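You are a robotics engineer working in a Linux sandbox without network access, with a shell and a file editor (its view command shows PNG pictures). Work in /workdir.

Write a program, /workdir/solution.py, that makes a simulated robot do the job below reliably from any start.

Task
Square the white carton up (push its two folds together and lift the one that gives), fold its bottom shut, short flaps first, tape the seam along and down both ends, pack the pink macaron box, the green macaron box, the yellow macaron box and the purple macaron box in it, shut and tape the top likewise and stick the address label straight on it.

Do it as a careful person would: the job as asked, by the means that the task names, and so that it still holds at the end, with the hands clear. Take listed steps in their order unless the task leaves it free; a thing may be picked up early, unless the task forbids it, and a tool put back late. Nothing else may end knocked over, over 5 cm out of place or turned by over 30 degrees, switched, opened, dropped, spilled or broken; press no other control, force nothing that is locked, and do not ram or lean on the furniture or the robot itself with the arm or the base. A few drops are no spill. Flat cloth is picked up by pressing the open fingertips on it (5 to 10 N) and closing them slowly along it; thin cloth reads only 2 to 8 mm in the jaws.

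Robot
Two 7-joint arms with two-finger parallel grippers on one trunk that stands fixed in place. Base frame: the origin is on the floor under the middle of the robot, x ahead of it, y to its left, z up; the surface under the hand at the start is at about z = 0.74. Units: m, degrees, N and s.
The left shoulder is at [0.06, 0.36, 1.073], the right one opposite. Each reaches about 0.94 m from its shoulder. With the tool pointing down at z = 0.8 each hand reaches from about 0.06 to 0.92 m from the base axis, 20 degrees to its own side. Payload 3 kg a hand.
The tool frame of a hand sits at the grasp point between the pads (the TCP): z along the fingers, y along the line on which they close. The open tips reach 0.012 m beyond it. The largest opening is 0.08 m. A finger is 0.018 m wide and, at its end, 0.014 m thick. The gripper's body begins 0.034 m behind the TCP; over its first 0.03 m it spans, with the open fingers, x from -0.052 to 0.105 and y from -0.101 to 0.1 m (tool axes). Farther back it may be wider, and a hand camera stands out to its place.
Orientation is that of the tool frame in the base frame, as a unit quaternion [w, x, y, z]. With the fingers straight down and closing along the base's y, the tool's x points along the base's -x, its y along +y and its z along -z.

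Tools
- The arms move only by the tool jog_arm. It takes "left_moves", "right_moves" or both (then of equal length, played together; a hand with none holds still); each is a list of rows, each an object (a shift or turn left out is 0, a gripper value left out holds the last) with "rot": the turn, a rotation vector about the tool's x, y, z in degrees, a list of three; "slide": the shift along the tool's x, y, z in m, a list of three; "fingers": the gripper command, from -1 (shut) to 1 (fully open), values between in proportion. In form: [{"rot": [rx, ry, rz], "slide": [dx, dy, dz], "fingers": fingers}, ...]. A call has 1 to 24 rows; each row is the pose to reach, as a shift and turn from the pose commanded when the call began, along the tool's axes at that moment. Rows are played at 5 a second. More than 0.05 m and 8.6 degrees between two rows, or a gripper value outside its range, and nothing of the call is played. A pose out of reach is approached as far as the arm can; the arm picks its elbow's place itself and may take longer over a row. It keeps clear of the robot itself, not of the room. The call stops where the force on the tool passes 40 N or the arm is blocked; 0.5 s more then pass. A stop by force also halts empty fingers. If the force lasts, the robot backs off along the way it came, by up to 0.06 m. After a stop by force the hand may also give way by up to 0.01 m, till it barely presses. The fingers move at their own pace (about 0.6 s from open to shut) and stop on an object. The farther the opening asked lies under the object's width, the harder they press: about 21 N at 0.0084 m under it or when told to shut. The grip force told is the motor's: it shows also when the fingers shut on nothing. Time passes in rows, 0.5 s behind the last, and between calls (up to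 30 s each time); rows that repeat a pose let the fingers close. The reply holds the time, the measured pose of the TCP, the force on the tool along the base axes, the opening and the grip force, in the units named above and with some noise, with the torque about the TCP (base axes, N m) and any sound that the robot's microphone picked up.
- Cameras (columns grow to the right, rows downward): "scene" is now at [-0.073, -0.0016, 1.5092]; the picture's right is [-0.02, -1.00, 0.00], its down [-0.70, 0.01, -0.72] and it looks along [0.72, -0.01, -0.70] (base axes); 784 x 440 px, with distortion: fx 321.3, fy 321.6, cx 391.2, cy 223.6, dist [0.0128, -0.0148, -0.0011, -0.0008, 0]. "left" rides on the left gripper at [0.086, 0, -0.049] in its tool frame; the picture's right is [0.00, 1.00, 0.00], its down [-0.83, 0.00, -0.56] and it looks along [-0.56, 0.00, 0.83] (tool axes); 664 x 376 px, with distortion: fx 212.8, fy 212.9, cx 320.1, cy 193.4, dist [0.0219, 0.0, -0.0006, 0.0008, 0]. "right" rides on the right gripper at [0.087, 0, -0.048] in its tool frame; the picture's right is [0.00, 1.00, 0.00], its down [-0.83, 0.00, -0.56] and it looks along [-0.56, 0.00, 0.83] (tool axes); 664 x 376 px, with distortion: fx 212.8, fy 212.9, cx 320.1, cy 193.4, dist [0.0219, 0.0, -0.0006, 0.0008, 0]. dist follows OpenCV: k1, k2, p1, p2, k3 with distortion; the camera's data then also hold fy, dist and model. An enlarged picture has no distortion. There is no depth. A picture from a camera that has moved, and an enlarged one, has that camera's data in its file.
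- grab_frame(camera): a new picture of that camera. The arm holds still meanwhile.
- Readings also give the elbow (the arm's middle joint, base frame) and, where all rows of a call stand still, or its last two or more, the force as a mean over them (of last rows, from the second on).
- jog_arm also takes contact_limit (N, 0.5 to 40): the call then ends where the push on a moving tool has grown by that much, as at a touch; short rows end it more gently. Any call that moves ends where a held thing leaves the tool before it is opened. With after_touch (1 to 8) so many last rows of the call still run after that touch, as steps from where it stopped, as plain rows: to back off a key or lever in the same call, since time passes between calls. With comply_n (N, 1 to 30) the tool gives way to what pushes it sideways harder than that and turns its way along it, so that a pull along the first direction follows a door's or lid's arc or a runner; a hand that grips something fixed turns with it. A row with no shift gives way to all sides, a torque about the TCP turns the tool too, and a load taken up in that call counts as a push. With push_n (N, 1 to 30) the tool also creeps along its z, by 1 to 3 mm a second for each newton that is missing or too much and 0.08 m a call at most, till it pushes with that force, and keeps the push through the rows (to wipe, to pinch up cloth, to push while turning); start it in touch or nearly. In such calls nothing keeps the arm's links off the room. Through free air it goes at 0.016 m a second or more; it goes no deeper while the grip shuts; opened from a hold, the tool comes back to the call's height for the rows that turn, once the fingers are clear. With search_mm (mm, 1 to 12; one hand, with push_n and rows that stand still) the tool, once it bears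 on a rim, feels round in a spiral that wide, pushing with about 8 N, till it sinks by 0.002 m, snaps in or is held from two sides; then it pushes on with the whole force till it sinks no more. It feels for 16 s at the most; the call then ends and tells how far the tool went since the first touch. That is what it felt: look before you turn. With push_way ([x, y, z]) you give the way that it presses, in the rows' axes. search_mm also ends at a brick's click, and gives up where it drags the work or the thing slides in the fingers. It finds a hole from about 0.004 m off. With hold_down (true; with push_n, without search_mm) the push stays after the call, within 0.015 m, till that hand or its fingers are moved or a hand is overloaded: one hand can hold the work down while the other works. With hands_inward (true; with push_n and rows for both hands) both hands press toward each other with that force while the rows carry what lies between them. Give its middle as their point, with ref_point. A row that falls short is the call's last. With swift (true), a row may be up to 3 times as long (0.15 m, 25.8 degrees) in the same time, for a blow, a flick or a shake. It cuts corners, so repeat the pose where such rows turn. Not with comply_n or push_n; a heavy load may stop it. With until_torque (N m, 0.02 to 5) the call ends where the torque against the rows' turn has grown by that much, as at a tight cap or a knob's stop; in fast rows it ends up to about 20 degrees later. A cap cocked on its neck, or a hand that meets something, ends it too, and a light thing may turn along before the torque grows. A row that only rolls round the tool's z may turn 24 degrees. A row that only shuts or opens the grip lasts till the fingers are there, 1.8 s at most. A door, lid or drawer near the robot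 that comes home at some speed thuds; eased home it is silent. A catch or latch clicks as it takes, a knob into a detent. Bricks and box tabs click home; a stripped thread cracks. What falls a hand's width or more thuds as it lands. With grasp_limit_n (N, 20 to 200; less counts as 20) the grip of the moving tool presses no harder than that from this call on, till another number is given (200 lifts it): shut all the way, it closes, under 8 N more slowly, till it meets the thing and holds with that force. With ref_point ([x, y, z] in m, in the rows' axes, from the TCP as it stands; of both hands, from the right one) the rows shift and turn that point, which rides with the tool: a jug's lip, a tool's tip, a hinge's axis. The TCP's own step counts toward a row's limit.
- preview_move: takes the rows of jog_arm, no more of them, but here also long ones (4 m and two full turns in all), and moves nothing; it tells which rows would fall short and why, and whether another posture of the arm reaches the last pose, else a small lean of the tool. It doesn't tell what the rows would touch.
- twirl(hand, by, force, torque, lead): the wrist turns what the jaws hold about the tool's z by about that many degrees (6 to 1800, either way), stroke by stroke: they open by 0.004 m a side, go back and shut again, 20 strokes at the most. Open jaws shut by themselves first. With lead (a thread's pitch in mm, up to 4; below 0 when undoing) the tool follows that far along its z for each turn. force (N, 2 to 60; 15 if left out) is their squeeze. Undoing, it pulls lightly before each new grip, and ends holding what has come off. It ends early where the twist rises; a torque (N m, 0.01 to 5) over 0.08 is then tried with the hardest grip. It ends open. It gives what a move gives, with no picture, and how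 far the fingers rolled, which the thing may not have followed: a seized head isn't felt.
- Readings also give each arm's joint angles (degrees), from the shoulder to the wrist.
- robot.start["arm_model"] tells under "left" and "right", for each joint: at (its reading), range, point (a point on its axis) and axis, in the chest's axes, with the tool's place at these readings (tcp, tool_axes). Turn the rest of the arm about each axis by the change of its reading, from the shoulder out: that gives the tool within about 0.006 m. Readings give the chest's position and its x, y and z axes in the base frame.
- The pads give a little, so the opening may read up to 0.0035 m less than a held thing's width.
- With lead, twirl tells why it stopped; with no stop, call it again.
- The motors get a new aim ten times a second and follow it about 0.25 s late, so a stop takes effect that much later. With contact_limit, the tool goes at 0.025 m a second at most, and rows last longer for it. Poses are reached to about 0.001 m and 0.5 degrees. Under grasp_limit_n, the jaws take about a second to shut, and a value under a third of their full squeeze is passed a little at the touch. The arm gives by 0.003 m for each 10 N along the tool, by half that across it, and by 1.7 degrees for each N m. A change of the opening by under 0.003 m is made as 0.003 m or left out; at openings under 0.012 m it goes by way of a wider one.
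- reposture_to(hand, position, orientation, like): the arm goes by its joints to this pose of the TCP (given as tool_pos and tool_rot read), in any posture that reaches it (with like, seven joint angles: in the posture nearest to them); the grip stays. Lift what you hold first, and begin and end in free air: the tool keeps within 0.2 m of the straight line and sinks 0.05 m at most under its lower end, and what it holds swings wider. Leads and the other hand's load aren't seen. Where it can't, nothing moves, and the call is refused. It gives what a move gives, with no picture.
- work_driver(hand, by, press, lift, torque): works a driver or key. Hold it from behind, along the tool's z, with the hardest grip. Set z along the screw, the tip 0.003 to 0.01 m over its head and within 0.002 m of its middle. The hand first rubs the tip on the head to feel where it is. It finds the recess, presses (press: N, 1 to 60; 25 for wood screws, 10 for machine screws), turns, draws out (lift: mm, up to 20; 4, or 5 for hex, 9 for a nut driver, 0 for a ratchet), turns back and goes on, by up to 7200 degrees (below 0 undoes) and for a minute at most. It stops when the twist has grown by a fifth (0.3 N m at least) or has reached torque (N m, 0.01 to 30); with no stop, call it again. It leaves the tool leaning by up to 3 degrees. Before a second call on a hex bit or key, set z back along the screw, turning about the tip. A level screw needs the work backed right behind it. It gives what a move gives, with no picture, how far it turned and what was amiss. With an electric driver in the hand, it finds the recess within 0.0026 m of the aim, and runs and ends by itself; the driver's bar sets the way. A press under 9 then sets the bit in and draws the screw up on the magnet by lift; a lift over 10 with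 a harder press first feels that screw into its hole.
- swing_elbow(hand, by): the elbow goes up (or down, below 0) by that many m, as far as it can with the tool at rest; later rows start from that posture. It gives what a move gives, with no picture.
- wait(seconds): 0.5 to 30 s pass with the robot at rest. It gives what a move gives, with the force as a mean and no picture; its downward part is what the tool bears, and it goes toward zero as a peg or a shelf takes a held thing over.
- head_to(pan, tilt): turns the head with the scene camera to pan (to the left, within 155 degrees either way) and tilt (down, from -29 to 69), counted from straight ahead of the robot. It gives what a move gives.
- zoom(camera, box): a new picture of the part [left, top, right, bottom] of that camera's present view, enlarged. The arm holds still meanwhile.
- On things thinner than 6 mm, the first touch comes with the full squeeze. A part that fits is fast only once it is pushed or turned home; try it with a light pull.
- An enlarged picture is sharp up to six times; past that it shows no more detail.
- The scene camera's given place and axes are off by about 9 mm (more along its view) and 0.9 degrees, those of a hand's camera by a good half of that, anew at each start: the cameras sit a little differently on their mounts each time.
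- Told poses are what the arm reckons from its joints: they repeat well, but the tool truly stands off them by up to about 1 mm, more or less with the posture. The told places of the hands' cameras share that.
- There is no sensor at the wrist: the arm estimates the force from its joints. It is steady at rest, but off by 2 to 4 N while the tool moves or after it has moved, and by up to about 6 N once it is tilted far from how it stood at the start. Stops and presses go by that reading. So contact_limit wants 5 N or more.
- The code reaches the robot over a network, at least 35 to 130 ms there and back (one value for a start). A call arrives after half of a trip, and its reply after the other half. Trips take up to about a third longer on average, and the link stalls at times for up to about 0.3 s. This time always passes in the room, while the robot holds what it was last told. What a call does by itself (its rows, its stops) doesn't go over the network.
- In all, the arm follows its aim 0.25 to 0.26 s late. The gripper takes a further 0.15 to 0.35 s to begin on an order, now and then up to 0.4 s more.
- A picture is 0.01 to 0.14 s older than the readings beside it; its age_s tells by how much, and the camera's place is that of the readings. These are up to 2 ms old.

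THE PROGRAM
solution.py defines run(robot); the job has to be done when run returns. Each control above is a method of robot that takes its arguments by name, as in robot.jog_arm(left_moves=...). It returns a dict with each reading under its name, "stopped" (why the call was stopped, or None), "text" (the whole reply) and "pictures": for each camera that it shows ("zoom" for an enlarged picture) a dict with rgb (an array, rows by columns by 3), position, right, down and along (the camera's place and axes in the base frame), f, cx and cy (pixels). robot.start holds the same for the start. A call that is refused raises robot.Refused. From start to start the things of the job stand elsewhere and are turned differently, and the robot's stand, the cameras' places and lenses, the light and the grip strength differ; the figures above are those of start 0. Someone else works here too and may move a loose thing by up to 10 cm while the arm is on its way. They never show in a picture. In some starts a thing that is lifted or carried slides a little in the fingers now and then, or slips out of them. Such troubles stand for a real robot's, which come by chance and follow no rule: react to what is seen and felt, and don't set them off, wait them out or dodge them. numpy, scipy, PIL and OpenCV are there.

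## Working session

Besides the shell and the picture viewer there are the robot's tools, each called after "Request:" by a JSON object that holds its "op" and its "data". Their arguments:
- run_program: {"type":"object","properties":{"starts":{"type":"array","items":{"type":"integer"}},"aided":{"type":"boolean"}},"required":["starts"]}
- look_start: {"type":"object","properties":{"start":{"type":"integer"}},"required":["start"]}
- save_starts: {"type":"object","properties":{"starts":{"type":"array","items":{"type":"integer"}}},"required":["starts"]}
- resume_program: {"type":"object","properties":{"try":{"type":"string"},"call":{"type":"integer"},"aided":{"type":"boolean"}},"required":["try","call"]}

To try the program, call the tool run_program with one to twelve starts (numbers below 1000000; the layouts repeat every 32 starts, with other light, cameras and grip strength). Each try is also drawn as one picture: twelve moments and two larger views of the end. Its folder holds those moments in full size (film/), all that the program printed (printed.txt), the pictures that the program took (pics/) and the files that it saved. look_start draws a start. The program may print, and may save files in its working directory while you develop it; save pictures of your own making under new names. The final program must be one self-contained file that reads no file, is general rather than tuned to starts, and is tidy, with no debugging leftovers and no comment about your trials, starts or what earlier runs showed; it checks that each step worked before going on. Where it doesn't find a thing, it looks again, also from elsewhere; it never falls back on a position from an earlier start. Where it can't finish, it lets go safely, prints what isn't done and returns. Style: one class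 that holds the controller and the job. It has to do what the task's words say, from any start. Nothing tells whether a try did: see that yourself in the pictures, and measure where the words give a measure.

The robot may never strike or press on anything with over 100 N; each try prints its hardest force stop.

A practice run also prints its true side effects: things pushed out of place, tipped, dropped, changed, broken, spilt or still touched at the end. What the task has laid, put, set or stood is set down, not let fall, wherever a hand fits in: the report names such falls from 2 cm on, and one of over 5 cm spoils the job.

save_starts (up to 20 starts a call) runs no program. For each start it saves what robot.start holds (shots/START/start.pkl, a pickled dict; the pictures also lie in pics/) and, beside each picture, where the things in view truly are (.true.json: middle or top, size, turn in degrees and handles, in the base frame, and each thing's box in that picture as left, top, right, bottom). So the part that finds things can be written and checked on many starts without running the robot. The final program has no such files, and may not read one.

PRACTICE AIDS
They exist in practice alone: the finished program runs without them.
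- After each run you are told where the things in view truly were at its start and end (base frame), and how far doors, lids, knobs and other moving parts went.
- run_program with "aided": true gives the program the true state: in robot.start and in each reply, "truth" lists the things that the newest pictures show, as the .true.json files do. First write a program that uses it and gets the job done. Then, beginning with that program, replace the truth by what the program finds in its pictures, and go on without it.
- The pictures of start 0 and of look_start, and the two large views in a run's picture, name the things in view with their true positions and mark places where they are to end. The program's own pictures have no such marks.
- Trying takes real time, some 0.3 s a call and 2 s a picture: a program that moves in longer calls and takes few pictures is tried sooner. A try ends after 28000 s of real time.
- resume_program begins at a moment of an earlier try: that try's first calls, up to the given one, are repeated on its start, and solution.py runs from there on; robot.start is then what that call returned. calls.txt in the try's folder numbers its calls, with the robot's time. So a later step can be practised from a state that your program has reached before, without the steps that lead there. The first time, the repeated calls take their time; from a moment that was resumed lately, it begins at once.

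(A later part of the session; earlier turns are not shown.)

Request:
{"op": "run_program", "data": {"starts": [256,257,258,264,265,266,268,269,273,276,252,285], "aided": true}}

```text
start 256: the program ran to its end; ended at 384 s after 182 calls; force stops 0; side effects: none; picture: runs/049_start256/film.png
truly, at the start (base frame, m): white carton middle [0.615, 0.119, 0.742], turned -71.0 degrees; pink macaron box middle [0.623, 0.31, 0.762], turned -176.0 degrees; white carton inside top [0.568, 0.103, 0.823], turned -71.0 degrees; green macaron box middle [0.604, 0.462, 0.762], turned -57.0 degrees; yellow macaron box middle [0.685, -0.491, 0.762], turned -63.0 degrees; purple macaron box middle [0.852, -0.442, 0.762], turned 114.0 degrees; address label middle [0.795, 0.37, 0.815], turned -111.0 degrees; red tape gun middle [0.677, -0.237, 0.769], turned -3.0 degrees; white carton back bottom flap middle [0.575, -0.063, 0.751], turned to 0.0 degrees (shut 90.0, open 0.0); white carton back wall middle [0.667, -0.032, 0.751], turned to 178.0 degrees (shut 90.0, open 0.0); white carton left bottom flap middle [0.517, 0.123, 0.748], turned to 0.0 degrees (shut 90.0, open 0.0); white carton left wall middle [0.604, 0.152, 0.748], turned to 2.0 degrees (shut 90.0, open 0.0); white carton back top flap middle [0.758, -0.002, 0.751], turned to 0.0 degrees (shut 90.0, open 0.0); white carton front bottom flap middle [0.524, 0.088, 0.742], turned to 0.0 degrees (shut 90.0, open 0.0); white carton left top flap middle [0.692, 0.182, 0.748], turned to 0.0 degrees (shut 90.0, open 0.0); white carton front top flap middle [0.707, 0.15, 0.742], turned to 0.0 degrees (shut 90.0, open 0.0)
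truly, at the end (base frame, m): white carton middle [0.604, 0.099, 0.876], turned 168.0 degrees; pink macaron box middle [0.623, 0.31, 0.762], turned -176.0 degrees; white carton inside top [0.588, 0.019, 0.926], turned 168.0 degrees; green macaron box middle [0.604, 0.462, 0.762], turned -57.0 degrees; yellow macaron box middle [0.685, -0.491, 0.762], turned -63.0 degrees; purple macaron box middle [0.852, -0.442, 0.762], turned 114.0 degrees; address label middle [0.795, 0.37, 0.815], turned -111.0 degrees; white carton front bottom flap middle [0.598, 0.067, 0.957], turned to 53.0 degrees (shut 90.0, open 0.0); white carton back bottom flap middle [0.571, -0.028, 0.957], turned to 52.9 degrees (shut 90.0, open 0.0); white carton right bottom flap middle [0.51, 0.034, 0.929], turned to 88.8 degrees (shut 90.0, open 0.0); white carton back wall middle [0.565, -0.06, 0.876], turned to 92.4 degrees (shut 90.0, open 0.0); white carton right wall middle [0.47, 0.043, 0.876], turned to 87.6 degrees (shut 90.0, open 0.0); white carton left bottom flap middle [0.659, 0.005, 0.929], turned to 88.8 degrees (shut 90.0, open 0.0); red tape gun middle [0.699, -0.234, 0.769], turned -130.0 degrees; white carton front top flap middle [0.604, 0.098, 0.78], turned to 1.9 degrees (shut 90.0, open 0.0); white carton left wall middle [0.699, -0.005, 0.876], turned to 87.6 degrees (shut 90.0, open 0.0)
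truly, parts that move: white carton back bottom flap turns from 90 (shut) to 0 (open) degrees: 0 at the start, -79.1 to 90.4 on the way, 52.9 at the end; white carton back wall turns from 90 (shut) to 0 (open) degrees: 178 at the start, 53.2 to 178 on the way, 92.4 at the end; white carton left bottom flap turns from 90 (shut) to 0 (open) degrees: 0 at the start, 0 to 119.8 on the way, 88.8 at the end; white carton left wall turns from 90 (shut) to 0 (open) degrees: 2 at the start, 2 to 126.8 on the way, 87.6 at the end; white carton back top flap turns from 90 (shut) to 0 (open) degrees: 0 at the start, -1.1 to 2.4 on the way, -1.1 at the end; white carton front bottom flap turns from 90 (shut) to 0 (open) degrees: 0 at the start, -78.7 to 90 on the way, 53 at the end; white carton left top flap turns from 90 (shut) to 0 (open) degrees: 0 at the start, 0 to 0 on the way, 0 at the end; white carton front top flap turns from 90 (shut) to 0 (open) degrees: 0 at the start, -0.2 to 1.9 on the way, 1.9 at the end
Stopped because the tape gun lies where it cannot be taken up. Not done: tape the bottom

start 257: the program ran to its end; ended at 321 s after 157 calls; force stops 0; side effects: none; picture: runs/049_start257/film.png
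truly, at the start (base frame, m): white carton middle [0.596, 0.204, 0.742], turned -86.0 degrees; pink macaron box middle [0.575, 0.362, 0.762], turned 1.0 degrees; white carton inside top [0.547, 0.201, 0.823], turned -86.0 degrees; green macaron box middle [0.519, 0.527, 0.762], turned 130.0 degrees; yellow macaron box middle [0.721, -0.419, 0.762], turned 26.0 degrees; purple macaron box middle [0.745, -0.325, 0.762], turned -1.0 degrees; address label middle [0.755, 0.4, 0.815], turned -90.0 degrees; red tape gun middle [0.664, -0.201, 0.769], turned 2.0 degrees; white carton right wall middle [0.61, 0.009, 0.745], turned to 2.0 degrees (shut 90.0, open 0.0); white carton left wall middle [0.593, 0.239, 0.748], turned to 2.0 degrees (shut 90.0, open 0.0); white carton right top flap middle [0.702, 0.016, 0.745], turned to -0.0 degrees (shut 90.0, open 0.0); white carton left top flap middle [0.686, 0.246, 0.748], turned to 0.0 degrees (shut 90.0, open 0.0); white carton right bottom flap middle [0.518, 0.003, 0.745], turned to -0.0 degrees (shut 90.0, open 0.0); white carton back wall middle [0.608, 0.045, 0.751], turned to 178.0 degrees (shut 90.0, open 0.0); label feeder middle [0.781, 0.4, 0.777], turned -90.0 degrees; white carton left bottom flap middle [0.501, 0.232, 0.748], turned to 0.0 degrees (shut 90.0, open 0.0)
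truly, at the end (base frame, m): white carton middle [0.574, 0.091, 0.876], turned 168.0 degrees; pink macaron box middle [0.647, 0.394, 0.762], turned 0.0 degrees; white carton inside top [0.557, 0.011, 0.926], turned 168.0 degrees; green macaron box middle [0.519, 0.527, 0.762], turned 130.0 degrees; yellow macaron box middle [0.721, -0.419, 0.762], turned 26.0 degrees; purple macaron box middle [0.745, -0.325, 0.762], turned -1.0 degrees; address label middle [0.755, 0.4, 0.815], turned -90.0 degrees; white carton front bottom flap middle [0.567, 0.059, 0.957], turned to 53.0 degrees (shut 90.0, open 0.0); white carton back bottom flap middle [0.541, -0.036, 0.957], turned to 52.9 degrees (shut 90.0, open 0.0); white carton right bottom flap middle [0.479, 0.026, 0.929], turned to 88.8 degrees (shut 90.0, open 0.0); white carton back wall middle [0.534, -0.068, 0.876], turned to 92.4 degrees (shut 90.0, open 0.0); white carton left bottom flap middle [0.629, -0.002, 0.929], turned to 88.8 degrees (shut 90.0, open 0.0); white carton right wall middle [0.44, 0.036, 0.876], turned to 87.6 degrees (shut 90.0, open 0.0); white carton left wall middle [0.668, -0.012, 0.876], turned to 87.6 degrees (shut 90.0, open 0.0); red tape gun middle [0.653, -0.2, 0.769], turned 13.0 degrees; white carton front top flap middle [0.574, 0.091, 0.78], turned to 0.4 degrees (shut 90.0, open 0.0)
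truly, parts that move: white carton right wall turns from 90 (shut) to 0 (open) degrees: 2 at the start, 2 to 125.6 on the way, 87.6 at the end; white carton left wall turns from 90 (shut) to 0 (open) degrees: 2 at the start, 2 to 125.6 on the way, 87.6 at the end; white carton right top flap turns from 90 (shut) to 0 (open) degrees: -0 at the start, -0 to -0 on the way, 0 at the end; white carton left top flap turns from 90 (shut) to 0 (open) degrees: 0 at the start, 0 to 0 on the way, 0 at the end; white carton right bottom flap turns from 90 (shut) to 0 (open) degrees: -0 at the start, -0 to 121.6 on the way, 88.8 at the end; white carton back wall turns from 90 (shut) to 0 (open) degrees: 178 at the start, 54.4 to 178 on the way, 92.4 at the end; white carton left bottom flap turns from 90 (shut) to 0 (open) degrees: 0 at the start, 0 to 118.9 on the way, 88.8 at the end; white carton front bottom flap turns from 90 (shut) to 0 (open) degrees: 0 at the start, -78.2 to 90.2 on the way, 53 at the end
Stopped because stopped in row 16 (right hand): the arm was blocked; the commanded pose is now the measured one. Not done: tape the bottom

start 258: the program ran to its end; ended at 457 s after 210 calls; force stops 1, the hardest at 40 N; side effects: none; picture: runs/049_start258/film.png
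truly, at the start (base frame, m): white carton middle [0.588, 0.138, 0.742], turned -77.0 degrees; pink macaron box middle [0.527, 0.317, 0.762], turned -11.0 degrees; white carton inside top [0.539, 0.127, 0.823], turned -77.0 degrees; green macaron box middle [0.498, 0.463, 0.762], turned -13.0 degrees; yellow macaron box middle [0.526, -0.461, 0.762], turned -39.0 degrees; purple macaron box middle [0.66, -0.462, 0.762], turned 112.0 degrees; address label middle [0.712, 0.384, 0.815], turned -105.0 degrees; red tape gun middle [0.665, -0.256, 0.769], turned 0.0 degrees; white carton left bottom flap middle [0.49, 0.151, 0.748], turned to 0.0 degrees (shut 90.0, open 0.0); white carton left wall middle [0.58, 0.172, 0.748], turned to 2.0 degrees (shut 90.0, open 0.0); white carton front bottom flap middle [0.494, 0.116, 0.742], turned to 0.0 degrees (shut 90.0, open 0.0); white carton right wall middle [0.632, -0.052, 0.745], turned to 2.0 degrees (shut 90.0, open 0.0); white carton back wall middle [0.624, -0.018, 0.751], turned to 178.0 degrees (shut 90.0, open 0.0); white carton right bottom flap middle [0.542, -0.073, 0.745], turned to -0.0 degrees (shut 90.0, open 0.0); white carton left top flap middle [0.67, 0.193, 0.748], turned to 0.0 degrees (shut 90.0, open 0.0); white carton back top flap middle [0.718, 0.004, 0.751], turned to 0.0 degrees (shut 90.0, open 0.0)
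truly, at the end (base frame, m): white carton middle [0.515, 0.123, 0.876], turned 166.0 degrees; pink macaron box middle [0.527, 0.317, 0.762], turned -11.0 degrees; white carton inside top [0.495, 0.043, 0.926], turned 166.0 degrees; green macaron box middle [0.498, 0.463, 0.762], turned -13.0 degrees; yellow macaron box middle [0.526, -0.461, 0.762], turned -39.0 degrees; purple macaron box middle [0.66, -0.462, 0.762], turned 112.0 degrees; address label middle [0.712, 0.384, 0.815], turned -105.0 degrees; white carton front bottom flap middle [0.507, 0.091, 0.957], turned to 53.2 degrees (shut 90.0, open 0.0); white carton right bottom flap middle [0.418, 0.061, 0.929], turned to 88.8 degrees (shut 90.0, open 0.0); white carton left bottom flap middle [0.567, 0.027, 0.929], turned to 88.8 degrees (shut 90.0, open 0.0); white carton back bottom flap middle [0.477, -0.003, 0.957], turned to 53.2 degrees (shut 90.0, open 0.0); white carton back wall middle [0.47, -0.035, 0.876], turned to 92.4 degrees (shut 90.0, open 0.0); white carton right wall middle [0.379, 0.072, 0.876], turned to 87.6 degrees (shut 90.0, open 0.0); red tape gun middle [0.63, -0.256, 0.767], turned 159.0 degrees; white carton left wall middle [0.606, 0.016, 0.876], turned to 87.6 degrees (shut 90.0, open 0.0); white carton front top flap middle [0.515, 0.121, 0.78], turned to 1.5 degrees (shut 90.0, open 0.0)
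truly, parts that move: white carton left bottom flap turns from 90 (shut) to 0 (open) degrees: 0 at the start, 0 to 119.7 on the way, 88.8 at the end; white carton left wall turns from 90 (shut) to 0 (open) degrees: 2 at the start, 2 to 125.7 on the way, 87.6 at the end; white carton front bottom flap turns from 90 (shut) to 0 (open) degrees: 0 at the start, -78.6 to 90.3 on the way, 53.2 at the end; white carton right wall turns from 90 (shut) to 0 (open) degrees: 2 at the start, 2 to 125.7 on the way, 87.6 at the end; white carton back wall turns from 90 (shut) to 0 (open) degrees: 178 at the start, 54.3 to 178 on the way, 92.4 at the end; white carton right bottom flap turns from 90 (shut) to 0 (open) degrees: -0 at the start, -0 to 121.3 on the way, 88.8 at the end; white carton left top flap turns from 90 (shut) to 0 (open) degrees: 0 at the start, 0 to 0.7 on the way, 0.7 at the end; white carton back top flap turns from 90 (shut) to 0 (open) degrees: 0 at the start, -0.2 to 3.1 on the way, 1.1 at the end
Stopped because the tape gun lies where it cannot be taken up. Not done: tape the bottom

start 264: the program ran to its end; ended at 464 s after 219 calls; force stops 0; side effects: none; picture: runs/049_start264/film.png
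truly, at the start (base frame, m): white carton middle [0.709, 0.001, 0.742], turned -86.0 degrees; pink macaron box middle [0.535, 0.394, 0.762], turned 100.0 degrees; white carton inside top [0.659, -0.003, 0.823], turned -86.0 degrees; green macaron box middle [0.739, 0.284, 0.762], turned 70.0 degrees; yellow macaron box middle [0.61, -0.595, 0.762], turned -164.0 degrees; purple macaron box middle [0.681, -0.473, 0.762], turned 0.0 degrees; address label middle [0.843, 0.246, 0.815], turned -94.0 degrees; white carton back bottom flap middle [0.625, -0.166, 0.751], turned to 0.0 degrees (shut 90.0, open 0.0); white carton right bottom flap middle [0.631, -0.2, 0.745], turned to -0.0 degrees (shut 90.0, open 0.0); red tape gun middle [0.64, -0.333, 0.769], turned -15.0 degrees; white carton back wall middle [0.721, -0.158, 0.751], turned to 178.0 degrees (shut 90.0, open 0.0); white carton front bottom flap middle [0.612, -0.006, 0.742], turned to 0.0 degrees (shut 90.0, open 0.0); white carton left bottom flap middle [0.614, 0.029, 0.748], turned to 0.0 degrees (shut 90.0, open 0.0); white carton left wall middle [0.706, 0.036, 0.748], turned to 2.0 degrees (shut 90.0, open 0.0); white carton back top flap middle [0.817, -0.151, 0.751], turned to 0.0 degrees (shut 90.0, open 0.0); label feeder middle [0.869, 0.244, 0.777], turned -94.0 degrees
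truly, at the end (base frame, m): white carton middle [0.574, 0.09, 0.876], turned 168.0 degrees; pink macaron box middle [0.535, 0.394, 0.762], turned 100.0 degrees; white carton inside top [0.557, 0.011, 0.926], turned 168.0 degrees; green macaron box middle [0.739, 0.284, 0.762], turned 70.0 degrees; yellow macaron box middle [0.61, -0.595, 0.762], turned -164.0 degrees; purple macaron box middle [0.68, -0.488, 0.762], turned -9.0 degrees; address label middle [0.843, 0.246, 0.815], turned -94.0 degrees; white carton front bottom flap middle [0.567, 0.059, 0.957], turned to 53.2 degrees (shut 90.0, open 0.0); white carton back bottom flap middle [0.54, -0.036, 0.957], turned to 53.2 degrees (shut 90.0, open 0.0); white carton back wall middle [0.533, -0.068, 0.876], turned to 92.4 degrees (shut 90.0, open 0.0); white carton right bottom flap middle [0.479, 0.026, 0.929], turned to 88.9 degrees (shut 90.0, open 0.0); white carton left bottom flap middle [0.628, -0.003, 0.929], turned to 88.9 degrees (shut 90.0, open 0.0); white carton right wall middle [0.439, 0.036, 0.876], turned to 87.6 degrees (shut 90.0, open 0.0); red tape gun middle [0.662, -0.275, 0.767], turned -148.0 degrees; white carton left wall middle [0.668, -0.013, 0.876], turned to 87.6 degrees (shut 90.0, open 0.0); white carton front top flap middle [0.574, 0.089, 0.78], turned to 1.5 degrees (shut 90.0, open 0.0)
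truly, parts that move: white carton back bottom flap turns from 90 (shut) to 0 (open) degrees: 0 at the start, -78.7 to 90.3 on the way, 53.2 at the end; white carton right bottom flap turns from 90 (shut) to 0 (open) degrees: -0 at the start, -0 to 121.9 on the way, 88.9 at the end; white carton back wall turns from 90 (shut) to 0 (open) degrees: 178 at the start, 54.1 to 178 on the way, 92.4 at the end; white carton front bottom flap turns from 90 (shut) to 0 (open) degrees: 0 at the start, -78.3 to 90.3 on the way, 53.2 at the end; white carton left bottom flap turns from 90 (shut) to 0 (open) degrees: 0 at the start, 0 to 118.9 on the way, 88.9 at the end; white carton left wall turns from 90 (shut) to 0 (open) degrees: 2 at the start, 2 to 125.9 on the way, 87.6 at the end; white carton back top flap turns from 90 (shut) to 0 (open) degrees: 0 at the start, 0 to 3.6 on the way, 1.2 at the end; white carton right wall turns from 90 (shut) to 0 (open) degrees: 2 at the start, 2 to 125.9 on the way, 87.6 at the end
Stopped because the tape gun lies where it cannot be taken up. Not done: tape the bottom

start 265: the program ran to its end; ended at 724 s after 302 calls; force stops 0; side effects: none; picture: runs/049_start265/film.png
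truly, at the start (base frame, m): pink macaron box middle [0.524, 0.237, 0.762], turned 9.0 degrees; white carton inside top [0.621, 0.046, 0.823], turned -100.0 degrees; green macaron box middle [0.596, 0.383, 0.762], turned -49.0 degrees; yellow macaron box middle [0.723, -0.568, 0.762], turned -70.0 degrees; purple macaron box middle [0.496, -0.484, 0.762], turned -2.0 degrees; address label middle [0.769, 0.267, 0.815], turned -73.0 degrees; white carton back bottom flap middle [0.547, -0.103, 0.751], turned to 0.0 degrees (shut 90.0, open 0.0); red tape gun middle [0.607, -0.311, 0.769], turned 11.0 degrees; white carton back wall middle [0.642, -0.12, 0.751], turned to 178.0 degrees (shut 90.0, open 0.0); white carton left bottom flap middle [0.585, 0.088, 0.748], turned to 0.0 degrees (shut 90.0, open 0.0); white carton back top flap middle [0.737, -0.137, 0.751], turned to 0.0 degrees (shut 90.0, open 0.0); white carton front bottom flap middle [0.575, 0.054, 0.742], turned to 0.0 degrees (shut 90.0, open 0.0); white carton left wall middle [0.676, 0.072, 0.748], turned to 2.0 degrees (shut 90.0, open 0.0); white carton left top flap middle [0.767, 0.056, 0.748], turned to 0.0 degrees (shut 90.0, open 0.0); white carton front top flap middle [0.765, 0.02, 0.742], turned to 0.0 degrees (shut 90.0, open 0.0); label feeder middle [0.793, 0.275, 0.777], turned -73.0 degrees
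truly, at the end (base frame, m): white carton middle [0.501, -0.157, 0.876], turned 65.0 degrees; pink macaron box middle [0.524, 0.237, 0.762], turned 9.0 degrees; white carton inside top [0.427, -0.122, 0.926], turned 65.0 degrees; green macaron box middle [0.596, 0.383, 0.762], turned -49.0 degrees; yellow macaron box middle [0.723, -0.568, 0.762], turned -70.0 degrees; purple macaron box middle [0.496, -0.488, 0.762], turned 1.0 degrees; address label middle [0.769, 0.267, 0.815], turned -73.0 degrees; white carton front bottom flap middle [0.472, -0.143, 0.957], turned to 53.1 degrees (shut 90.0, open 0.0); white carton left bottom flap middle [0.397, -0.19, 0.929], turned to 88.8 degrees (shut 90.0, open 0.0); white carton back bottom flap middle [0.385, -0.097, 0.957], turned to 52.7 degrees (shut 90.0, open 0.0); white carton left wall middle [0.379, -0.226, 0.876], turned to 88.0 degrees (shut 90.0, open 0.0); white carton right bottom flap middle [0.46, -0.05, 0.929], turned to 88.7 degrees (shut 90.0, open 0.0); white carton back wall middle [0.356, -0.083, 0.876], turned to 92.0 degrees (shut 90.0, open 0.0); white carton right wall middle [0.478, -0.014, 0.876], turned to 88.0 degrees (shut 90.0, open 0.0); white carton front top flap middle [0.501, -0.157, 0.78], turned to 0.5 degrees (shut 90.0, open 0.0); red tape gun middle [0.643, -0.315, 0.769], turned -116.0 degrees
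truly, parts that move: white carton back bottom flap turns from 90 (shut) to 0 (open) degrees: 0 at the start, -78.1 to 90.3 on the way, 52.7 at the end; white carton back wall turns from 90 (shut) to 0 (open) degrees: 178 at the start, 54.2 to 178 on the way, 92 at the end; white carton left bottom flap turns from 90 (shut) to 0 (open) degrees: 0 at the start, 0 to 121.7 on the way, 88.8 at the end; white carton back top flap turns from 90 (shut) to 0 (open) degrees: 0 at the start, 0 to 2.7 on the way, 1.3 at the end; white carton front bottom flap turns from 90 (shut) to 0 (open) degrees: 0 at the start, -78.6 to 90.3 on the way, 53.1 at the end; white carton left wall turns from 90 (shut) to 0 (open) degrees: 2 at the start, 2 to 125.8 on the way, 88 at the end; white carton left top flap turns from 90 (shut) to 0 (open) degrees: 0 at the start, 0 to 0.4 on the way, 0.1 at the end; white carton front top flap turns from 90 (shut) to 0 (open) degrees: 0 at the start, -0.2 to 1.5 on the way, 0.5 at the end
Stopped because the tape gun lies where it cannot be taken up. Not done: tape the bottom

start 266: the program ran to its end; ended at 207 s after 114 calls; force stops 0; side effects: none; picture: runs/049_start266/film.png
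truly, at the start (base frame, m): white carton middle [0.645, 0.18, 0.742], turned -90.0 degrees; pink macaron box middle [0.64, 0.382, 0.762], turned -63.0 degrees; white carton inside top [0.595, 0.18, 0.823], turned -90.0 degrees; green macaron box middle [0.566, 0.515, 0.762], turned -15.0 degrees; yellow macaron box middle [0.591, -0.398, 0.762], turned 63.0 degrees; purple macaron box middle [0.851, -0.033, 0.762], turned -86.0 degrees; address label middle [0.755, 0.4, 0.815], turned -90.0 degrees; white carton left bottom flap middle [0.553, 0.215, 0.748], turned to 0.0 degrees (shut 90.0, open 0.0); label feeder middle [0.781, 0.4, 0.777], turned -90.0 degrees; white carton left wall middle [0.645, 0.215, 0.748], turned to 2.0 degrees (shut 90.0, open 0.0); white carton back bottom flap middle [0.549, 0.02, 0.751], turned to 0.0 degrees (shut 90.0, open 0.0); white carton front bottom flap middle [0.549, 0.18, 0.742], turned to 0.0 degrees (shut 90.0, open 0.0); white carton left top flap middle [0.737, 0.215, 0.748], turned to 0.0 degrees (shut 90.0, open 0.0); white carton back wall middle [0.645, 0.02, 0.751], turned to 178.0 degrees (shut 90.0, open 0.0); white carton front top flap middle [0.741, 0.18, 0.742], turned to 0.0 degrees (shut 90.0, open 0.0); red tape gun middle [0.664, -0.201, 0.769], turned 2.0 degrees
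truly, at the end (base frame, m): white carton middle [0.636, 0.18, 0.742], turned -109.0 degrees; pink macaron box middle [0.64, 0.382, 0.762], turned -63.0 degrees; white carton inside top [0.589, 0.196, 0.823], turned -109.0 degrees; green macaron box middle [0.566, 0.515, 0.762], turned -15.0 degrees; yellow macaron box middle [0.591, -0.398, 0.762], turned 63.0 degrees; purple macaron box middle [0.723, -0.083, 0.762], turned -109.0 degrees; address label middle [0.755, 0.4, 0.815], turned -90.0 degrees; white carton left bottom flap middle [0.56, 0.243, 0.748], turned to 0.0 degrees (shut 90.0, open 0.0); red tape gun middle [0.659, -0.214, 0.769], turned 4.0 degrees; white carton front bottom flap middle [0.545, 0.211, 0.742], turned to 0.0 degrees (shut 90.0, open 0.0); white carton left wall middle [0.647, 0.214, 0.748], turned to 2.0 degrees (shut 90.0, open 0.0); white carton left top flap middle [0.735, 0.184, 0.748], turned to 0.0 degrees (shut 90.0, open 0.0); white carton back bottom flap middle [0.494, 0.06, 0.751], turned to 0.0 degrees (shut 90.0, open 0.0); label feeder middle [0.781, 0.4, 0.777], turned -90.0 degrees
truly, parts that move: white carton left bottom flap turns from 90 (shut) to 0 (open) degrees: 0 at the start, 0 to 0 on the way, 0 at the end; white carton left wall turns from 90 (shut) to 0 (open) degrees: 2 at the start, 2 to 2 on the way, 2 at the end; white carton back bottom flap turns from 90 (shut) to 0 (open) degrees: 0 at the start, 0 to 0 on the way, 0 at the end; white carton front bottom flap turns from 90 (shut) to 0 (open) degrees: 0 at the start, 0 to 0 on the way, 0 at the end; white carton left top flap turns from 90 (shut) to 0 (open) degrees: 0 at the start, 0 to 0 on the way, 0 at the end; white carton back wall turns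 from 90 (shut) to 0 (open) degrees: 178 at the start, 178 to 178 on the way, 178 at the end; white carton front top flap turns from 90 (shut) to 0 (open) degrees: 0 at the start, 0 to 0 on the way, 0 at the end; white carton right top flap turns from 90 (shut) to 0 (open) degrees: -0 at the start, -0 to -0 on the way, -0 at the end
Stopped because the purple box lies where it cannot be gripped. Not done: square the carton up; fold its bottom shut; tape the bottom

start 268: the program ran to its end; ended at 514 s after 228 calls; force stops 0; side effects: none; picture: runs/049_start268/film.png
truly, at the start (base frame, m): white carton middle [0.64, 0.111, 0.742], turned -92.0 degrees; pink macaron box middle [0.496, 0.338, 0.762], turned 35.0 degrees; white carton inside top [0.59, 0.113, 0.823], turned -92.0 degrees; green macaron box middle [0.671, 0.5, 0.762], turned 156.0 degrees; yellow macaron box middle [0.539, -0.418, 0.762], turned -178.0 degrees; purple macaron box middle [0.86, -0.393, 0.762], turned -66.0 degrees; address label middle [0.703, 0.334, 0.815], turned -100.0 degrees; white carton left bottom flap middle [0.549, 0.15, 0.748], turned to 0.0 degrees (shut 90.0, open 0.0); red tape gun middle [0.608, -0.247, 0.769], turned -2.0 degrees; label feeder middle [0.729, 0.329, 0.777], turned -100.0 degrees; white carton left wall middle [0.641, 0.146, 0.748], turned to 2.0 degrees (shut 90.0, open 0.0); white carton front bottom flap middle [0.543, 0.115, 0.742], turned to 0.0 degrees (shut 90.0, open 0.0); white carton back wall middle [0.634, -0.048, 0.751], turned to 178.0 degrees (shut 90.0, open 0.0); white carton right bottom flap middle [0.54, -0.08, 0.745], turned to -0.0 degrees (shut 90.0, open 0.0); white carton back bottom flap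 middle [0.538, -0.045, 0.751], turned to 0.0 degrees (shut 90.0, open 0.0); white carton left top flap middle [0.733, 0.143, 0.748], turned to 0.0 degrees (shut 90.0, open 0.0)
truly, at the end (base frame, m): white carton middle [0.579, 0.144, 0.876], turned 165.0 degrees; pink macaron box middle [0.578, 0.347, 0.762], turned 34.0 degrees; white carton inside top [0.558, 0.065, 0.926], turned 165.0 degrees; green macaron box middle [0.671, 0.5, 0.762], turned 156.0 degrees; yellow macaron box middle [0.542, -0.44, 0.762], turned 169.0 degrees; purple macaron box middle [0.86, -0.393, 0.762], turned -66.0 degrees; address label middle [0.703, 0.334, 0.815], turned -100.0 degrees; white carton front bottom flap middle [0.571, 0.113, 0.957], turned to 52.8 degrees (shut 90.0, open 0.0); white carton right bottom flap middle [0.481, 0.085, 0.929], turned to 88.8 degrees (shut 90.0, open 0.0); white carton back bottom flap middle [0.538, 0.019, 0.957], turned to 53.0 degrees (shut 90.0, open 0.0); white carton left bottom flap middle [0.629, 0.047, 0.929], turned to 88.8 degrees (shut 90.0, open 0.0); white carton right wall middle [0.442, 0.097, 0.876], turned to 87.6 degrees (shut 90.0, open 0.0); white carton back wall middle [0.53, -0.012, 0.876], turned to 92.4 degrees (shut 90.0, open 0.0); white carton left wall middle [0.667, 0.035, 0.876], turned to 87.6 degrees (shut 90.0, open 0.0); white carton front top flap middle [0.579, 0.143, 0.78], turned to 1.6 degrees (shut 90.0, open 0.0); red tape gun middle [0.672, -0.247, 0.769], turned -130.0 degrees
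truly, parts that move: white carton left bottom flap turns from 90 (shut) to 0 (open) degrees: 0 at the start, 0 to 120.5 on the way, 88.8 at the end; white carton left wall turns from 90 (shut) to 0 (open) degrees: 2 at the start, 2 to 126.4 on the way, 87.6 at the end; white carton front bottom flap turns from 90 (shut) to 0 (open) degrees: 0 at the start, -78 to 90.3 on the way, 52.8 at the end; white carton back wall turns from 90 (shut) to 0 (open) degrees: 178 at the start, 53.6 to 178 on the way, 92.4 at the end; white carton right bottom flap turns from 90 (shut) to 0 (open) degrees: -0 at the start, -0 to 121.2 on the way, 88.8 at the end; white carton back bottom flap turns from 90 (shut) to 0 (open) degrees: 0 at the start, -78.9 to 90.3 on the way, 53 at the end; white carton left top flap turns from 90 (shut) to 0 (open) degrees: 0 at the start, 0 to 0 on the way, 0 at the end; white carton right wall turns from 90 (shut) to 0 (open) degrees: 2 at the start, 2 to 126.4 on the way, 87.6 at the end
Stopped because the tape gun lies where it cannot be taken up. Not done: tape the bottom

start 269: the program ran to its end; ended at 414 s after 201 calls; force stops 0; side effects: none; picture: runs/049_start269/film.png
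truly, at the start (base frame, m): white carton middle [0.695, 0.13, 0.742], turned -90.0 degrees; pink macaron box middle [0.796, 0.456, 0.762], turned -3.0 degrees; white carton inside top [0.645, 0.13, 0.823], turned -90.0 degrees; green macaron box middle [0.658, 0.355, 0.762], turned -176.0 degrees; yellow macaron box middle [0.835, -0.44, 0.762], turned -38.0 degrees; purple macaron box middle [0.728, -0.408, 0.762], turned 88.0 degrees; address label middle [0.805, 0.35, 0.815], turned -90.0 degrees; white carton right bottom flap middle [0.603, -0.065, 0.745], turned to -0.0 degrees (shut 90.0, open 0.0); white carton back bottom flap middle [0.599, -0.03, 0.751], turned to 0.0 degrees (shut 90.0, open 0.0); red tape gun middle [0.714, -0.251, 0.769], turned 2.0 degrees; white carton back wall middle [0.695, -0.03, 0.751], turned to 178.0 degrees (shut 90.0, open 0.0); white carton left bottom flap middle [0.602, 0.165, 0.748], turned to 0.0 degrees (shut 90.0, open 0.0); white carton front bottom flap middle [0.599, 0.13, 0.742], turned to 0.0 degrees (shut 90.0, open 0.0); white carton left wall middle [0.695, 0.165, 0.748], turned to 2.0 degrees (shut 90.0, open 0.0); label feeder middle [0.831, 0.35, 0.777], turned -90.0 degrees; white carton back top flap middle [0.791, -0.03, 0.751], turned to 0.0 degrees (shut 90.0, open 0.0)
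truly, at the end (base frame, m): white carton middle [0.589, 0.105, 0.876], turned -177.0 degrees; pink macaron box middle [0.762, 0.47, 0.762], turned -3.0 degrees; white carton inside top [0.593, 0.023, 0.926], turned -177.0 degrees; green macaron box middle [0.658, 0.355, 0.762], turned -176.0 degrees; yellow macaron box middle [0.835, -0.44, 0.762], turned -38.0 degrees; purple macaron box middle [0.706, -0.439, 0.762], turned 93.0 degrees; address label middle [0.805, 0.35, 0.815], turned -90.0 degrees; white carton front bottom flap middle [0.591, 0.072, 0.957], turned to 53.0 degrees (shut 90.0, open 0.0); white carton back bottom flap middle [0.59, -0.026, 0.957], turned to 53.0 degrees (shut 90.0, open 0.0); white carton right bottom flap middle [0.514, 0.017, 0.929], turned to 88.8 degrees (shut 90.0, open 0.0); white carton back wall middle [0.591, -0.059, 0.876], turned to 92.4 degrees (shut 90.0, open 0.0); white carton left bottom flap middle [0.666, 0.029, 0.929], turned to 88.8 degrees (shut 90.0, open 0.0); red tape gun middle [0.633, -0.28, 0.767], turned -117.0 degrees; white carton right wall middle [0.473, 0.017, 0.876], turned to 87.6 degrees (shut 90.0, open 0.0); white carton left wall middle [0.707, 0.029, 0.876], turned to 87.6 degrees (shut 90.0, open 0.0); white carton front top flap middle [0.589, 0.104, 0.78], turned to 1.4 degrees (shut 90.0, open 0.0)
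truly, parts that move: white carton right bottom flap turns from 90 (shut) to 0 (open) degrees: -0 at the start, -0 to 119.3 on the way, 88.8 at the end; white carton back bottom flap turns from 90 (shut) to 0 (open) degrees: 0 at the start, -79 to 90 on the way, 53 at the end; white carton back wall turns from 90 (shut) to 0 (open) degrees: 178 at the start, 53.8 to 178 on the way, 92.4 at the end; white carton left bottom flap turns from 90 (shut) to 0 (open) degrees: 0 at the start, 0 to 122 on the way, 88.8 at the end; white carton front bottom flap turns from 90 (shut) to 0 (open) degrees: 0 at the start, -78.2 to 90 on the way, 53 at the end; white carton left wall turns from 90 (shut) to 0 (open) degrees: 2 at the start, 2 to 126.2 on the way, 87.6 at the end; white carton back top flap turns from 90 (shut) to 0 (open) degrees: 0 at the start, -0.2 to 2.5 on the way, -0.1 at the end; white carton left top flap turns from 90 (shut) to 0 (open) degrees: 0 at the start, -0.1 to 0 on the way, -0.1 at the end
Stopped because the tape gun lies where it cannot be taken up. Not done: tape the bottom

start 273: the program ran to its end; ended at 505 s after 215 calls; force stops 1, the hardest at 40 N; side effects: none; picture: runs/049_start273/film.png
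truly, at the start (base frame, m): pink macaron box middle [0.709, 0.536, 0.762], turned -152.0 degrees; white carton inside top [0.636, 0.214, 0.823], turned -78.0 degrees; green macaron box middle [0.556, 0.469, 0.762], turned 89.0 degrees; yellow macaron box middle [0.587, -0.398, 0.762], turned -140.0 degrees; purple macaron box middle [0.761, -0.408, 0.762], turned -128.0 degrees; address label middle [0.837, 0.392, 0.815], turned -88.0 degrees; white carton back bottom flap middle [0.624, 0.048, 0.751], turned to 0.0 degrees (shut 90.0, open 0.0); white carton right bottom flap middle [0.635, 0.014, 0.745], turned to -0.0 degrees (shut 90.0, open 0.0); white carton left bottom flap middle [0.587, 0.239, 0.748], turned to 0.0 degrees (shut 90.0, open 0.0); red tape gun middle [0.672, -0.182, 0.769], turned 3.0 degrees; white carton front bottom flap middle [0.59, 0.204, 0.742], turned to 0.0 degrees (shut 90.0, open 0.0); white carton left wall middle [0.677, 0.259, 0.748], turned to 2.0 degrees (shut 90.0, open 0.0); white carton back wall middle [0.718, 0.068, 0.751], turned to 178.0 degrees (shut 90.0, open 0.0); white carton left top flap middle [0.768, 0.278, 0.748], turned to 0.0 degrees (shut 90.0, open 0.0); white carton front top flap middle [0.779, 0.245, 0.742], turned to 0.0 degrees (shut 90.0, open 0.0)
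truly, at the end (base frame, m): white carton middle [0.606, 0.108, 0.876], turned 168.0 degrees; pink macaron box middle [0.709, 0.536, 0.762], turned -152.0 degrees; white carton inside top [0.589, 0.028, 0.926], turned 168.0 degrees; green macaron box middle [0.556, 0.469, 0.762], turned 89.0 degrees; yellow macaron box middle [0.585, -0.403, 0.762], turned -141.0 degrees; purple macaron box middle [0.761, -0.408, 0.762], turned -128.0 degrees; address label middle [0.837, 0.392, 0.815], turned -88.0 degrees; white carton front bottom flap middle [0.599, 0.076, 0.957], turned to 53.2 degrees (shut 90.0, open 0.0); white carton right bottom flap middle [0.511, 0.043, 0.929], turned to 88.9 degrees (shut 90.0, open 0.0); white carton back bottom flap middle [0.573, -0.019, 0.957], turned to 53.2 degrees (shut 90.0, open 0.0); white carton back wall middle [0.567, -0.051, 0.876], turned to 92.4 degrees (shut 90.0, open 0.0); white carton right wall middle [0.472, 0.052, 0.876], turned to 87.6 degrees (shut 90.0, open 0.0); white carton left bottom flap middle [0.661, 0.015, 0.929], turned to 88.9 degrees (shut 90.0, open 0.0); red tape gun middle [0.692, -0.205, 0.767], turned 164.0 degrees; white carton front top flap middle [0.606, 0.107, 0.78], turned to 1.7 degrees (shut 90.0, open 0.0); white carton left wall middle [0.701, 0.005, 0.876], turned to 87.6 degrees (shut 90.0, open 0.0)
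truly, parts that move: white carton back bottom flap turns from 90 (shut) to 0 (open) degrees: 0 at the start, -77.8 to 90.3 on the way, 53.2 at the end; white carton right bottom flap turns from 90 (shut) to 0 (open) degrees: -0 at the start, -0 to 121.1 on the way, 88.9 at the end; white carton left bottom flap turns from 90 (shut) to 0 (open) degrees: 0 at the start, 0 to 120.2 on the way, 88.9 at the end; white carton front bottom flap turns from 90 (shut) to 0 (open) degrees: 0 at the start, -79.5 to 90.3 on the way, 53.2 at the end; white carton left wall turns from 90 (shut) to 0 (open) degrees: 2 at the start, 2 to 125.7 on the way, 87.6 at the end; white carton back wall turns from 90 (shut) to 0 (open) degrees: 178 at the start, 54.3 to 178 on the way, 92.4 at the end; white carton left top flap turns from 90 (shut) to 0 (open) degrees: 0 at the start, 0 to 0 on the way, 0 at the end; white carton front top flap turns from 90 (shut) to 0 (open) degrees: 0 at the start, -0.3 to 1.9 on the way, 1.7 at the end
Stopped because the tape gun lies where it cannot be taken up. Not done: tape the bottom

start 276: the program ran to its end; ended at 420 s after 193 calls; force stops 0; side effects: none; picture: runs/049_start276/film.png
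truly, at the start (base frame, m): white carton middle [0.502, 0.053, 0.742], turned -76.0 degrees; pink macaron box middle [0.497, 0.244, 0.762], turned -4.0 degrees; white carton inside top [0.454, 0.04, 0.823], turned -76.0 degrees; green macaron box middle [0.464, 0.387, 0.762], turned 132.0 degrees; yellow macaron box middle [0.52, -0.448, 0.762], turned 164.0 degrees; purple macaron box middle [0.763, -0.441, 0.762], turned -6.0 degrees; address label middle [0.686, 0.329, 0.815], turned -115.0 degrees; label feeder middle [0.71, 0.318, 0.777], turned -115.0 degrees; red tape gun middle [0.546, -0.287, 0.769], turned 13.0 degrees; white carton left top flap middle [0.583, 0.11, 0.748], turned to 0.0 degrees (shut 90.0, open 0.0); white carton back top flap middle [0.635, -0.078, 0.751], turned to 0.0 degrees (shut 90.0, open 0.0); white carton back wall middle [0.542, -0.102, 0.751], turned to 178.0 degrees (shut 90.0, open 0.0); white carton left wall middle [0.494, 0.087, 0.748], turned to 2.0 degrees (shut 90.0, open 0.0); white carton front top flap middle [0.596, 0.077, 0.742], turned to 0.0 degrees (shut 90.0, open 0.0); white carton back bottom flap middle [0.449, -0.126, 0.751], turned to 0.0 degrees (shut 90.0, open 0.0); leaflet middle [0.828, -0.009, 0.873], turned -89.0 degrees
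truly, at the end (base frame, m): white carton middle [0.511, 0.121, 0.876], turned 168.0 degrees; pink macaron box middle [0.497, 0.244, 0.762], turned -4.0 degrees; white carton inside top [0.494, 0.041, 0.926], turned 168.0 degrees; green macaron box middle [0.464, 0.387, 0.762], turned 132.0 degrees; yellow macaron box middle [0.52, -0.448, 0.762], turned 164.0 degrees; purple macaron box middle [0.763, -0.441, 0.762], turned -6.0 degrees; address label middle [0.686, 0.329, 0.815], turned -115.0 degrees; white carton front bottom flap middle [0.504, 0.089, 0.957], turned to 53.2 degrees (shut 90.0, open 0.0); white carton left bottom flap middle [0.566, 0.027, 0.929], turned to 88.9 degrees (shut 90.0, open 0.0); white carton right bottom flap middle [0.416, 0.056, 0.929], turned to 88.9 degrees (shut 90.0, open 0.0); white carton back bottom flap middle [0.478, -0.006, 0.957], turned to 53.2 degrees (shut 90.0, open 0.0); white carton back wall middle [0.471, -0.038, 0.876], turned to 92.4 degrees (shut 90.0, open 0.0); red tape gun middle [0.536, -0.245, 0.767], turned -147.0 degrees; white carton right wall middle [0.377, 0.065, 0.876], turned to 87.6 degrees (shut 90.0, open 0.0); white carton left wall middle [0.605, 0.017, 0.876], turned to 87.6 degrees (shut 90.0, open 0.0); white carton front top flap middle [0.511, 0.12, 0.78], turned to 1.7 degrees (shut 90.0, open 0.0)
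truly, parts that move: white carton left top flap turns from 90 (shut) to 0 (open) degrees: 0 at the start, 0 to 0 on the way, 0 at the end; white carton back top flap turns from 90 (shut) to 0 (open) degrees: 0 at the start, 0 to 2.9 on the way, 0.9 at the end; white carton back wall turns from 90 (shut) to 0 (open) degrees: 178 at the start, 54 to 178 on the way, 92.4 at the end; white carton left wall turns from 90 (shut) to 0 (open) degrees: 2 at the start, 2 to 126 on the way, 87.6 at the end; white carton front top flap turns from 90 (shut) to 0 (open) degrees: 0 at the start, -0.1 to 1.7 on the way, 1.7 at the end; white carton back bottom flap turns from 90 (shut) to 0 (open) degrees: 0 at the start, -78.9 to 90.4 on the way, 53.2 at the end; white carton right bottom flap turns from 90 (shut) to 0 (open) degrees: -0 at the start, -0 to 125.8 on the way, 88.9 at the end; white carton right top flap turns from 90 (shut) to 0 (open) degrees: -0 at the start, -0 to -0 on the way, 0 at the end
Stopped because the tape gun lies where it cannot be taken up. Not done: tape the bottom

start 252: the program ran to its end; ended at 442 s after 196 calls; force stops 0; side effects: none; picture: runs/049_start252/film.png
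truly, at the start (base frame, m): white carton middle [0.695, 0.13, 0.742], turned -90.0 degrees; pink macaron box middle [0.669, 0.347, 0.762], turned 176.0 degrees; white carton inside top [0.645, 0.13, 0.823], turned -90.0 degrees; green macaron box middle [0.685, 0.477, 0.762], turned -7.0 degrees; yellow macaron box middle [0.61, -0.41, 0.762], turned 142.0 degrees; purple macaron box middle [0.752, -0.46, 0.762], turned -70.0 degrees; address label middle [0.805, 0.35, 0.815], turned -90.0 degrees; white carton right bottom flap middle [0.603, -0.065, 0.745], turned to -0.0 degrees (shut 90.0, open 0.0); white carton back bottom flap middle [0.599, -0.03, 0.751], turned to 0.0 degrees (shut 90.0, open 0.0); white carton left bottom flap middle [0.602, 0.165, 0.748], turned to 0.0 degrees (shut 90.0, open 0.0); white carton front bottom flap middle [0.599, 0.13, 0.742], turned to 0.0 degrees (shut 90.0, open 0.0); red tape gun middle [0.714, -0.251, 0.769], turned 2.0 degrees; white carton back wall middle [0.695, -0.03, 0.751], turned to 178.0 degrees (shut 90.0, open 0.0); white carton left wall middle [0.695, 0.165, 0.748], turned to 2.0 degrees (shut 90.0, open 0.0); white carton back top flap middle [0.791, -0.03, 0.751], turned to 0.0 degrees (shut 90.0, open 0.0); white carton left top flap middle [0.787, 0.165, 0.748], turned to 0.0 degrees (shut 90.0, open 0.0)
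truly, at the end (base frame, m): white carton middle [0.611, 0.088, 0.876], turned 168.0 degrees; pink macaron box middle [0.669, 0.347, 0.762], turned 176.0 degrees; white carton inside top [0.594, 0.008, 0.926], turned 168.0 degrees; green macaron box middle [0.685, 0.477, 0.762], turned -7.0 degrees; yellow macaron box middle [0.61, -0.41, 0.762], turned 142.0 degrees; purple macaron box middle [0.752, -0.46, 0.762], turned -70.0 degrees; address label middle [0.805, 0.35, 0.815], turned -90.0 degrees; white carton front bottom flap middle [0.604, 0.056, 0.957], turned to 53.0 degrees (shut 90.0, open 0.0); white carton back bottom flap middle [0.578, -0.039, 0.957], turned to 52.8 degrees (shut 90.0, open 0.0); white carton right bottom flap middle [0.516, 0.023, 0.929], turned to 88.8 degrees (shut 90.0, open 0.0); white carton back wall middle [0.571, -0.071, 0.876], turned to 92.4 degrees (shut 90.0, open 0.0); white carton right wall middle [0.477, 0.032, 0.876], turned to 87.6 degrees (shut 90.0, open 0.0); white carton left bottom flap middle [0.666, -0.005, 0.929], turned to 88.8 degrees (shut 90.0, open 0.0); white carton left wall middle [0.706, -0.015, 0.876], turned to 87.6 degrees (shut 90.0, open 0.0); red tape gun middle [0.727, -0.213, 0.767], turned 146.0 degrees; white carton front top flap middle [0.611, 0.087, 0.78], turned to 1.9 degrees (shut 90.0, open 0.0)
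truly, parts that move: white carton right bottom flap turns from 90 (shut) to 0 (open) degrees: -0 at the start, -0 to 123.7 on the way, 88.8 at the end; white carton back bottom flap turns from 90 (shut) to 0 (open) degrees: 0 at the start, -78.2 to 89.8 on the way, 52.8 at the end; white carton left bottom flap turns from 90 (shut) to 0 (open) degrees: 0 at the start, 0 to 116.8 on the way, 88.8 at the end; white carton front bottom flap turns from 90 (shut) to 0 (open) degrees: 0 at the start, -78.4 to 90 on the way, 53 at the end; white carton back wall turns from 90 (shut) to 0 (open) degrees: 178 at the start, 54.1 to 178 on the way, 92.4 at the end; white carton left wall turns from 90 (shut) to 0 (open) degrees: 2 at the start, 2 to 125.9 on the way, 87.6 at the end; white carton back top flap turns from 90 (shut) to 0 (open) degrees: 0 at the start, -1 to 3 on the way, -1 at the end; white carton left top flap turns from 90 (shut) to 0 (open) degrees: 0 at the start, 0 to 0 on the way, 0 at the end
Stopped because the tape gun lies where it cannot be taken up. Not done: tape the bottom

start 285: the program ran to its end; ended at 470 s after 195 calls; force stops 0; side effects: pc gun on the floor; picture: runs/049_start285/film.png
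truly, at the start (base frame, m): white carton middle [0.702, 0.009, 0.742], turned -82.0 degrees; pink macaron box middle [0.755, 0.243, 0.762], turned -25.0 degrees; white carton inside top [0.653, 0.002, 0.823], turned -82.0 degrees; green macaron box middle [0.7, 0.374, 0.762], turned 173.0 degrees; yellow macaron box middle [0.622, -0.516, 0.762], turned 77.0 degrees; purple macaron box middle [0.826, -0.482, 0.762], turned -172.0 degrees; address label middle [0.907, 0.251, 0.815], turned -94.0 degrees; white carton back bottom flap middle [0.627, -0.163, 0.751], turned to 0.0 degrees (shut 90.0, open 0.0); white carton left bottom flap middle [0.606, 0.031, 0.748], turned to 0.0 degrees (shut 90.0, open 0.0); white carton left wall middle [0.697, 0.043, 0.748], turned to 2.0 degrees (shut 90.0, open 0.0); white carton front bottom flap middle [0.606, -0.004, 0.742], turned to 0.0 degrees (shut 90.0, open 0.0); white carton back wall middle [0.723, -0.15, 0.751], turned to 178.0 degrees (shut 90.0, open 0.0); white carton left top flap middle [0.789, 0.056, 0.748], turned to 0.0 degrees (shut 90.0, open 0.0); white carton front top flap middle [0.797, 0.021, 0.742], turned to 0.0 degrees (shut 90.0, open 0.0)
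truly, at the end (base frame, m): white carton middle [0.654, 0.056, 0.876], turned 168.0 degrees; pink macaron box middle [0.755, 0.243, 0.762], turned -25.0 degrees; white carton inside top [0.637, -0.023, 0.926], turned 168.0 degrees; green macaron box middle [0.7, 0.374, 0.762], turned 173.0 degrees; yellow macaron box middle [0.622, -0.516, 0.762], turned 77.0 degrees; purple macaron box middle [0.746, -0.512, 0.762], turned -172.0 degrees; address label middle [0.907, 0.251, 0.815], turned -94.0 degrees; white carton back bottom flap middle [0.62, -0.07, 0.957], turned to 52.5 degrees (shut 90.0, open 0.0); white carton back wall middle [0.613, -0.102, 0.876], turned to 92.4 degrees (shut 90.0, open 0.0); white carton front bottom flap middle [0.647, 0.025, 0.957], turned to 52.5 degrees (shut 90.0, open 0.0); white carton right bottom flap middle [0.559, -0.008, 0.929], turned to 88.8 degrees (shut 90.0, open 0.0); white carton left bottom flap middle [0.708, -0.038, 0.929], turned to 88.8 degrees (shut 90.0, open 0.0); white carton right wall middle [0.519, 0.002, 0.876], turned to 87.6 degrees (shut 90.0, open 0.0); white carton back top flap middle [0.613, -0.102, 0.78], turned to 0.7 degrees (shut 90.0, open 0.0); white carton left wall middle [0.747, -0.048, 0.876], turned to 87.6 degrees (shut 90.0, open 0.0); white carton front top flap middle [0.654, 0.055, 0.78], turned to 1.3 degrees (shut 90.0, open 0.0)
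truly, parts that move: white carton back bottom flap turns from 90 (shut) to 0 (open) degrees: 0 at the start, -78.9 to 90 on the way, 52.5 at the end; white carton left bottom flap turns from 90 (shut) to 0 (open) degrees: 0 at the start, 0 to 120.9 on the way, 88.8 at the end; white carton left wall turns from 90 (shut) to 0 (open) degrees: 2 at the start, 2 to 125.4 on the way, 87.6 at the end; white carton front bottom flap turns from 90 (shut) to 0 (open) degrees: 0 at the start, -78.9 to 90 on the way, 52.5 at the end; white carton back wall turns from 90 (shut) to 0 (open) degrees: 178 at the start, 54.6 to 178 on the way, 92.4 at the end; white carton left top flap turns from 90 (shut) to 0 (open) degrees: 0 at the start, 0 to 1.4 on the way, 1.3 at the end; white carton front top flap turns from 90 (shut) to 0 (open) degrees: 0 at the start, -0.3 to 1.7 on the way, 1.3 at the end; white carton right bottom flap turns from 90 (shut) to 0 (open) degrees: -0 at the start, -0 to 119.6 on the way, 88.8 at the end
Stopped because these things are not to be seen: gun. Not done: tape the bottom
```

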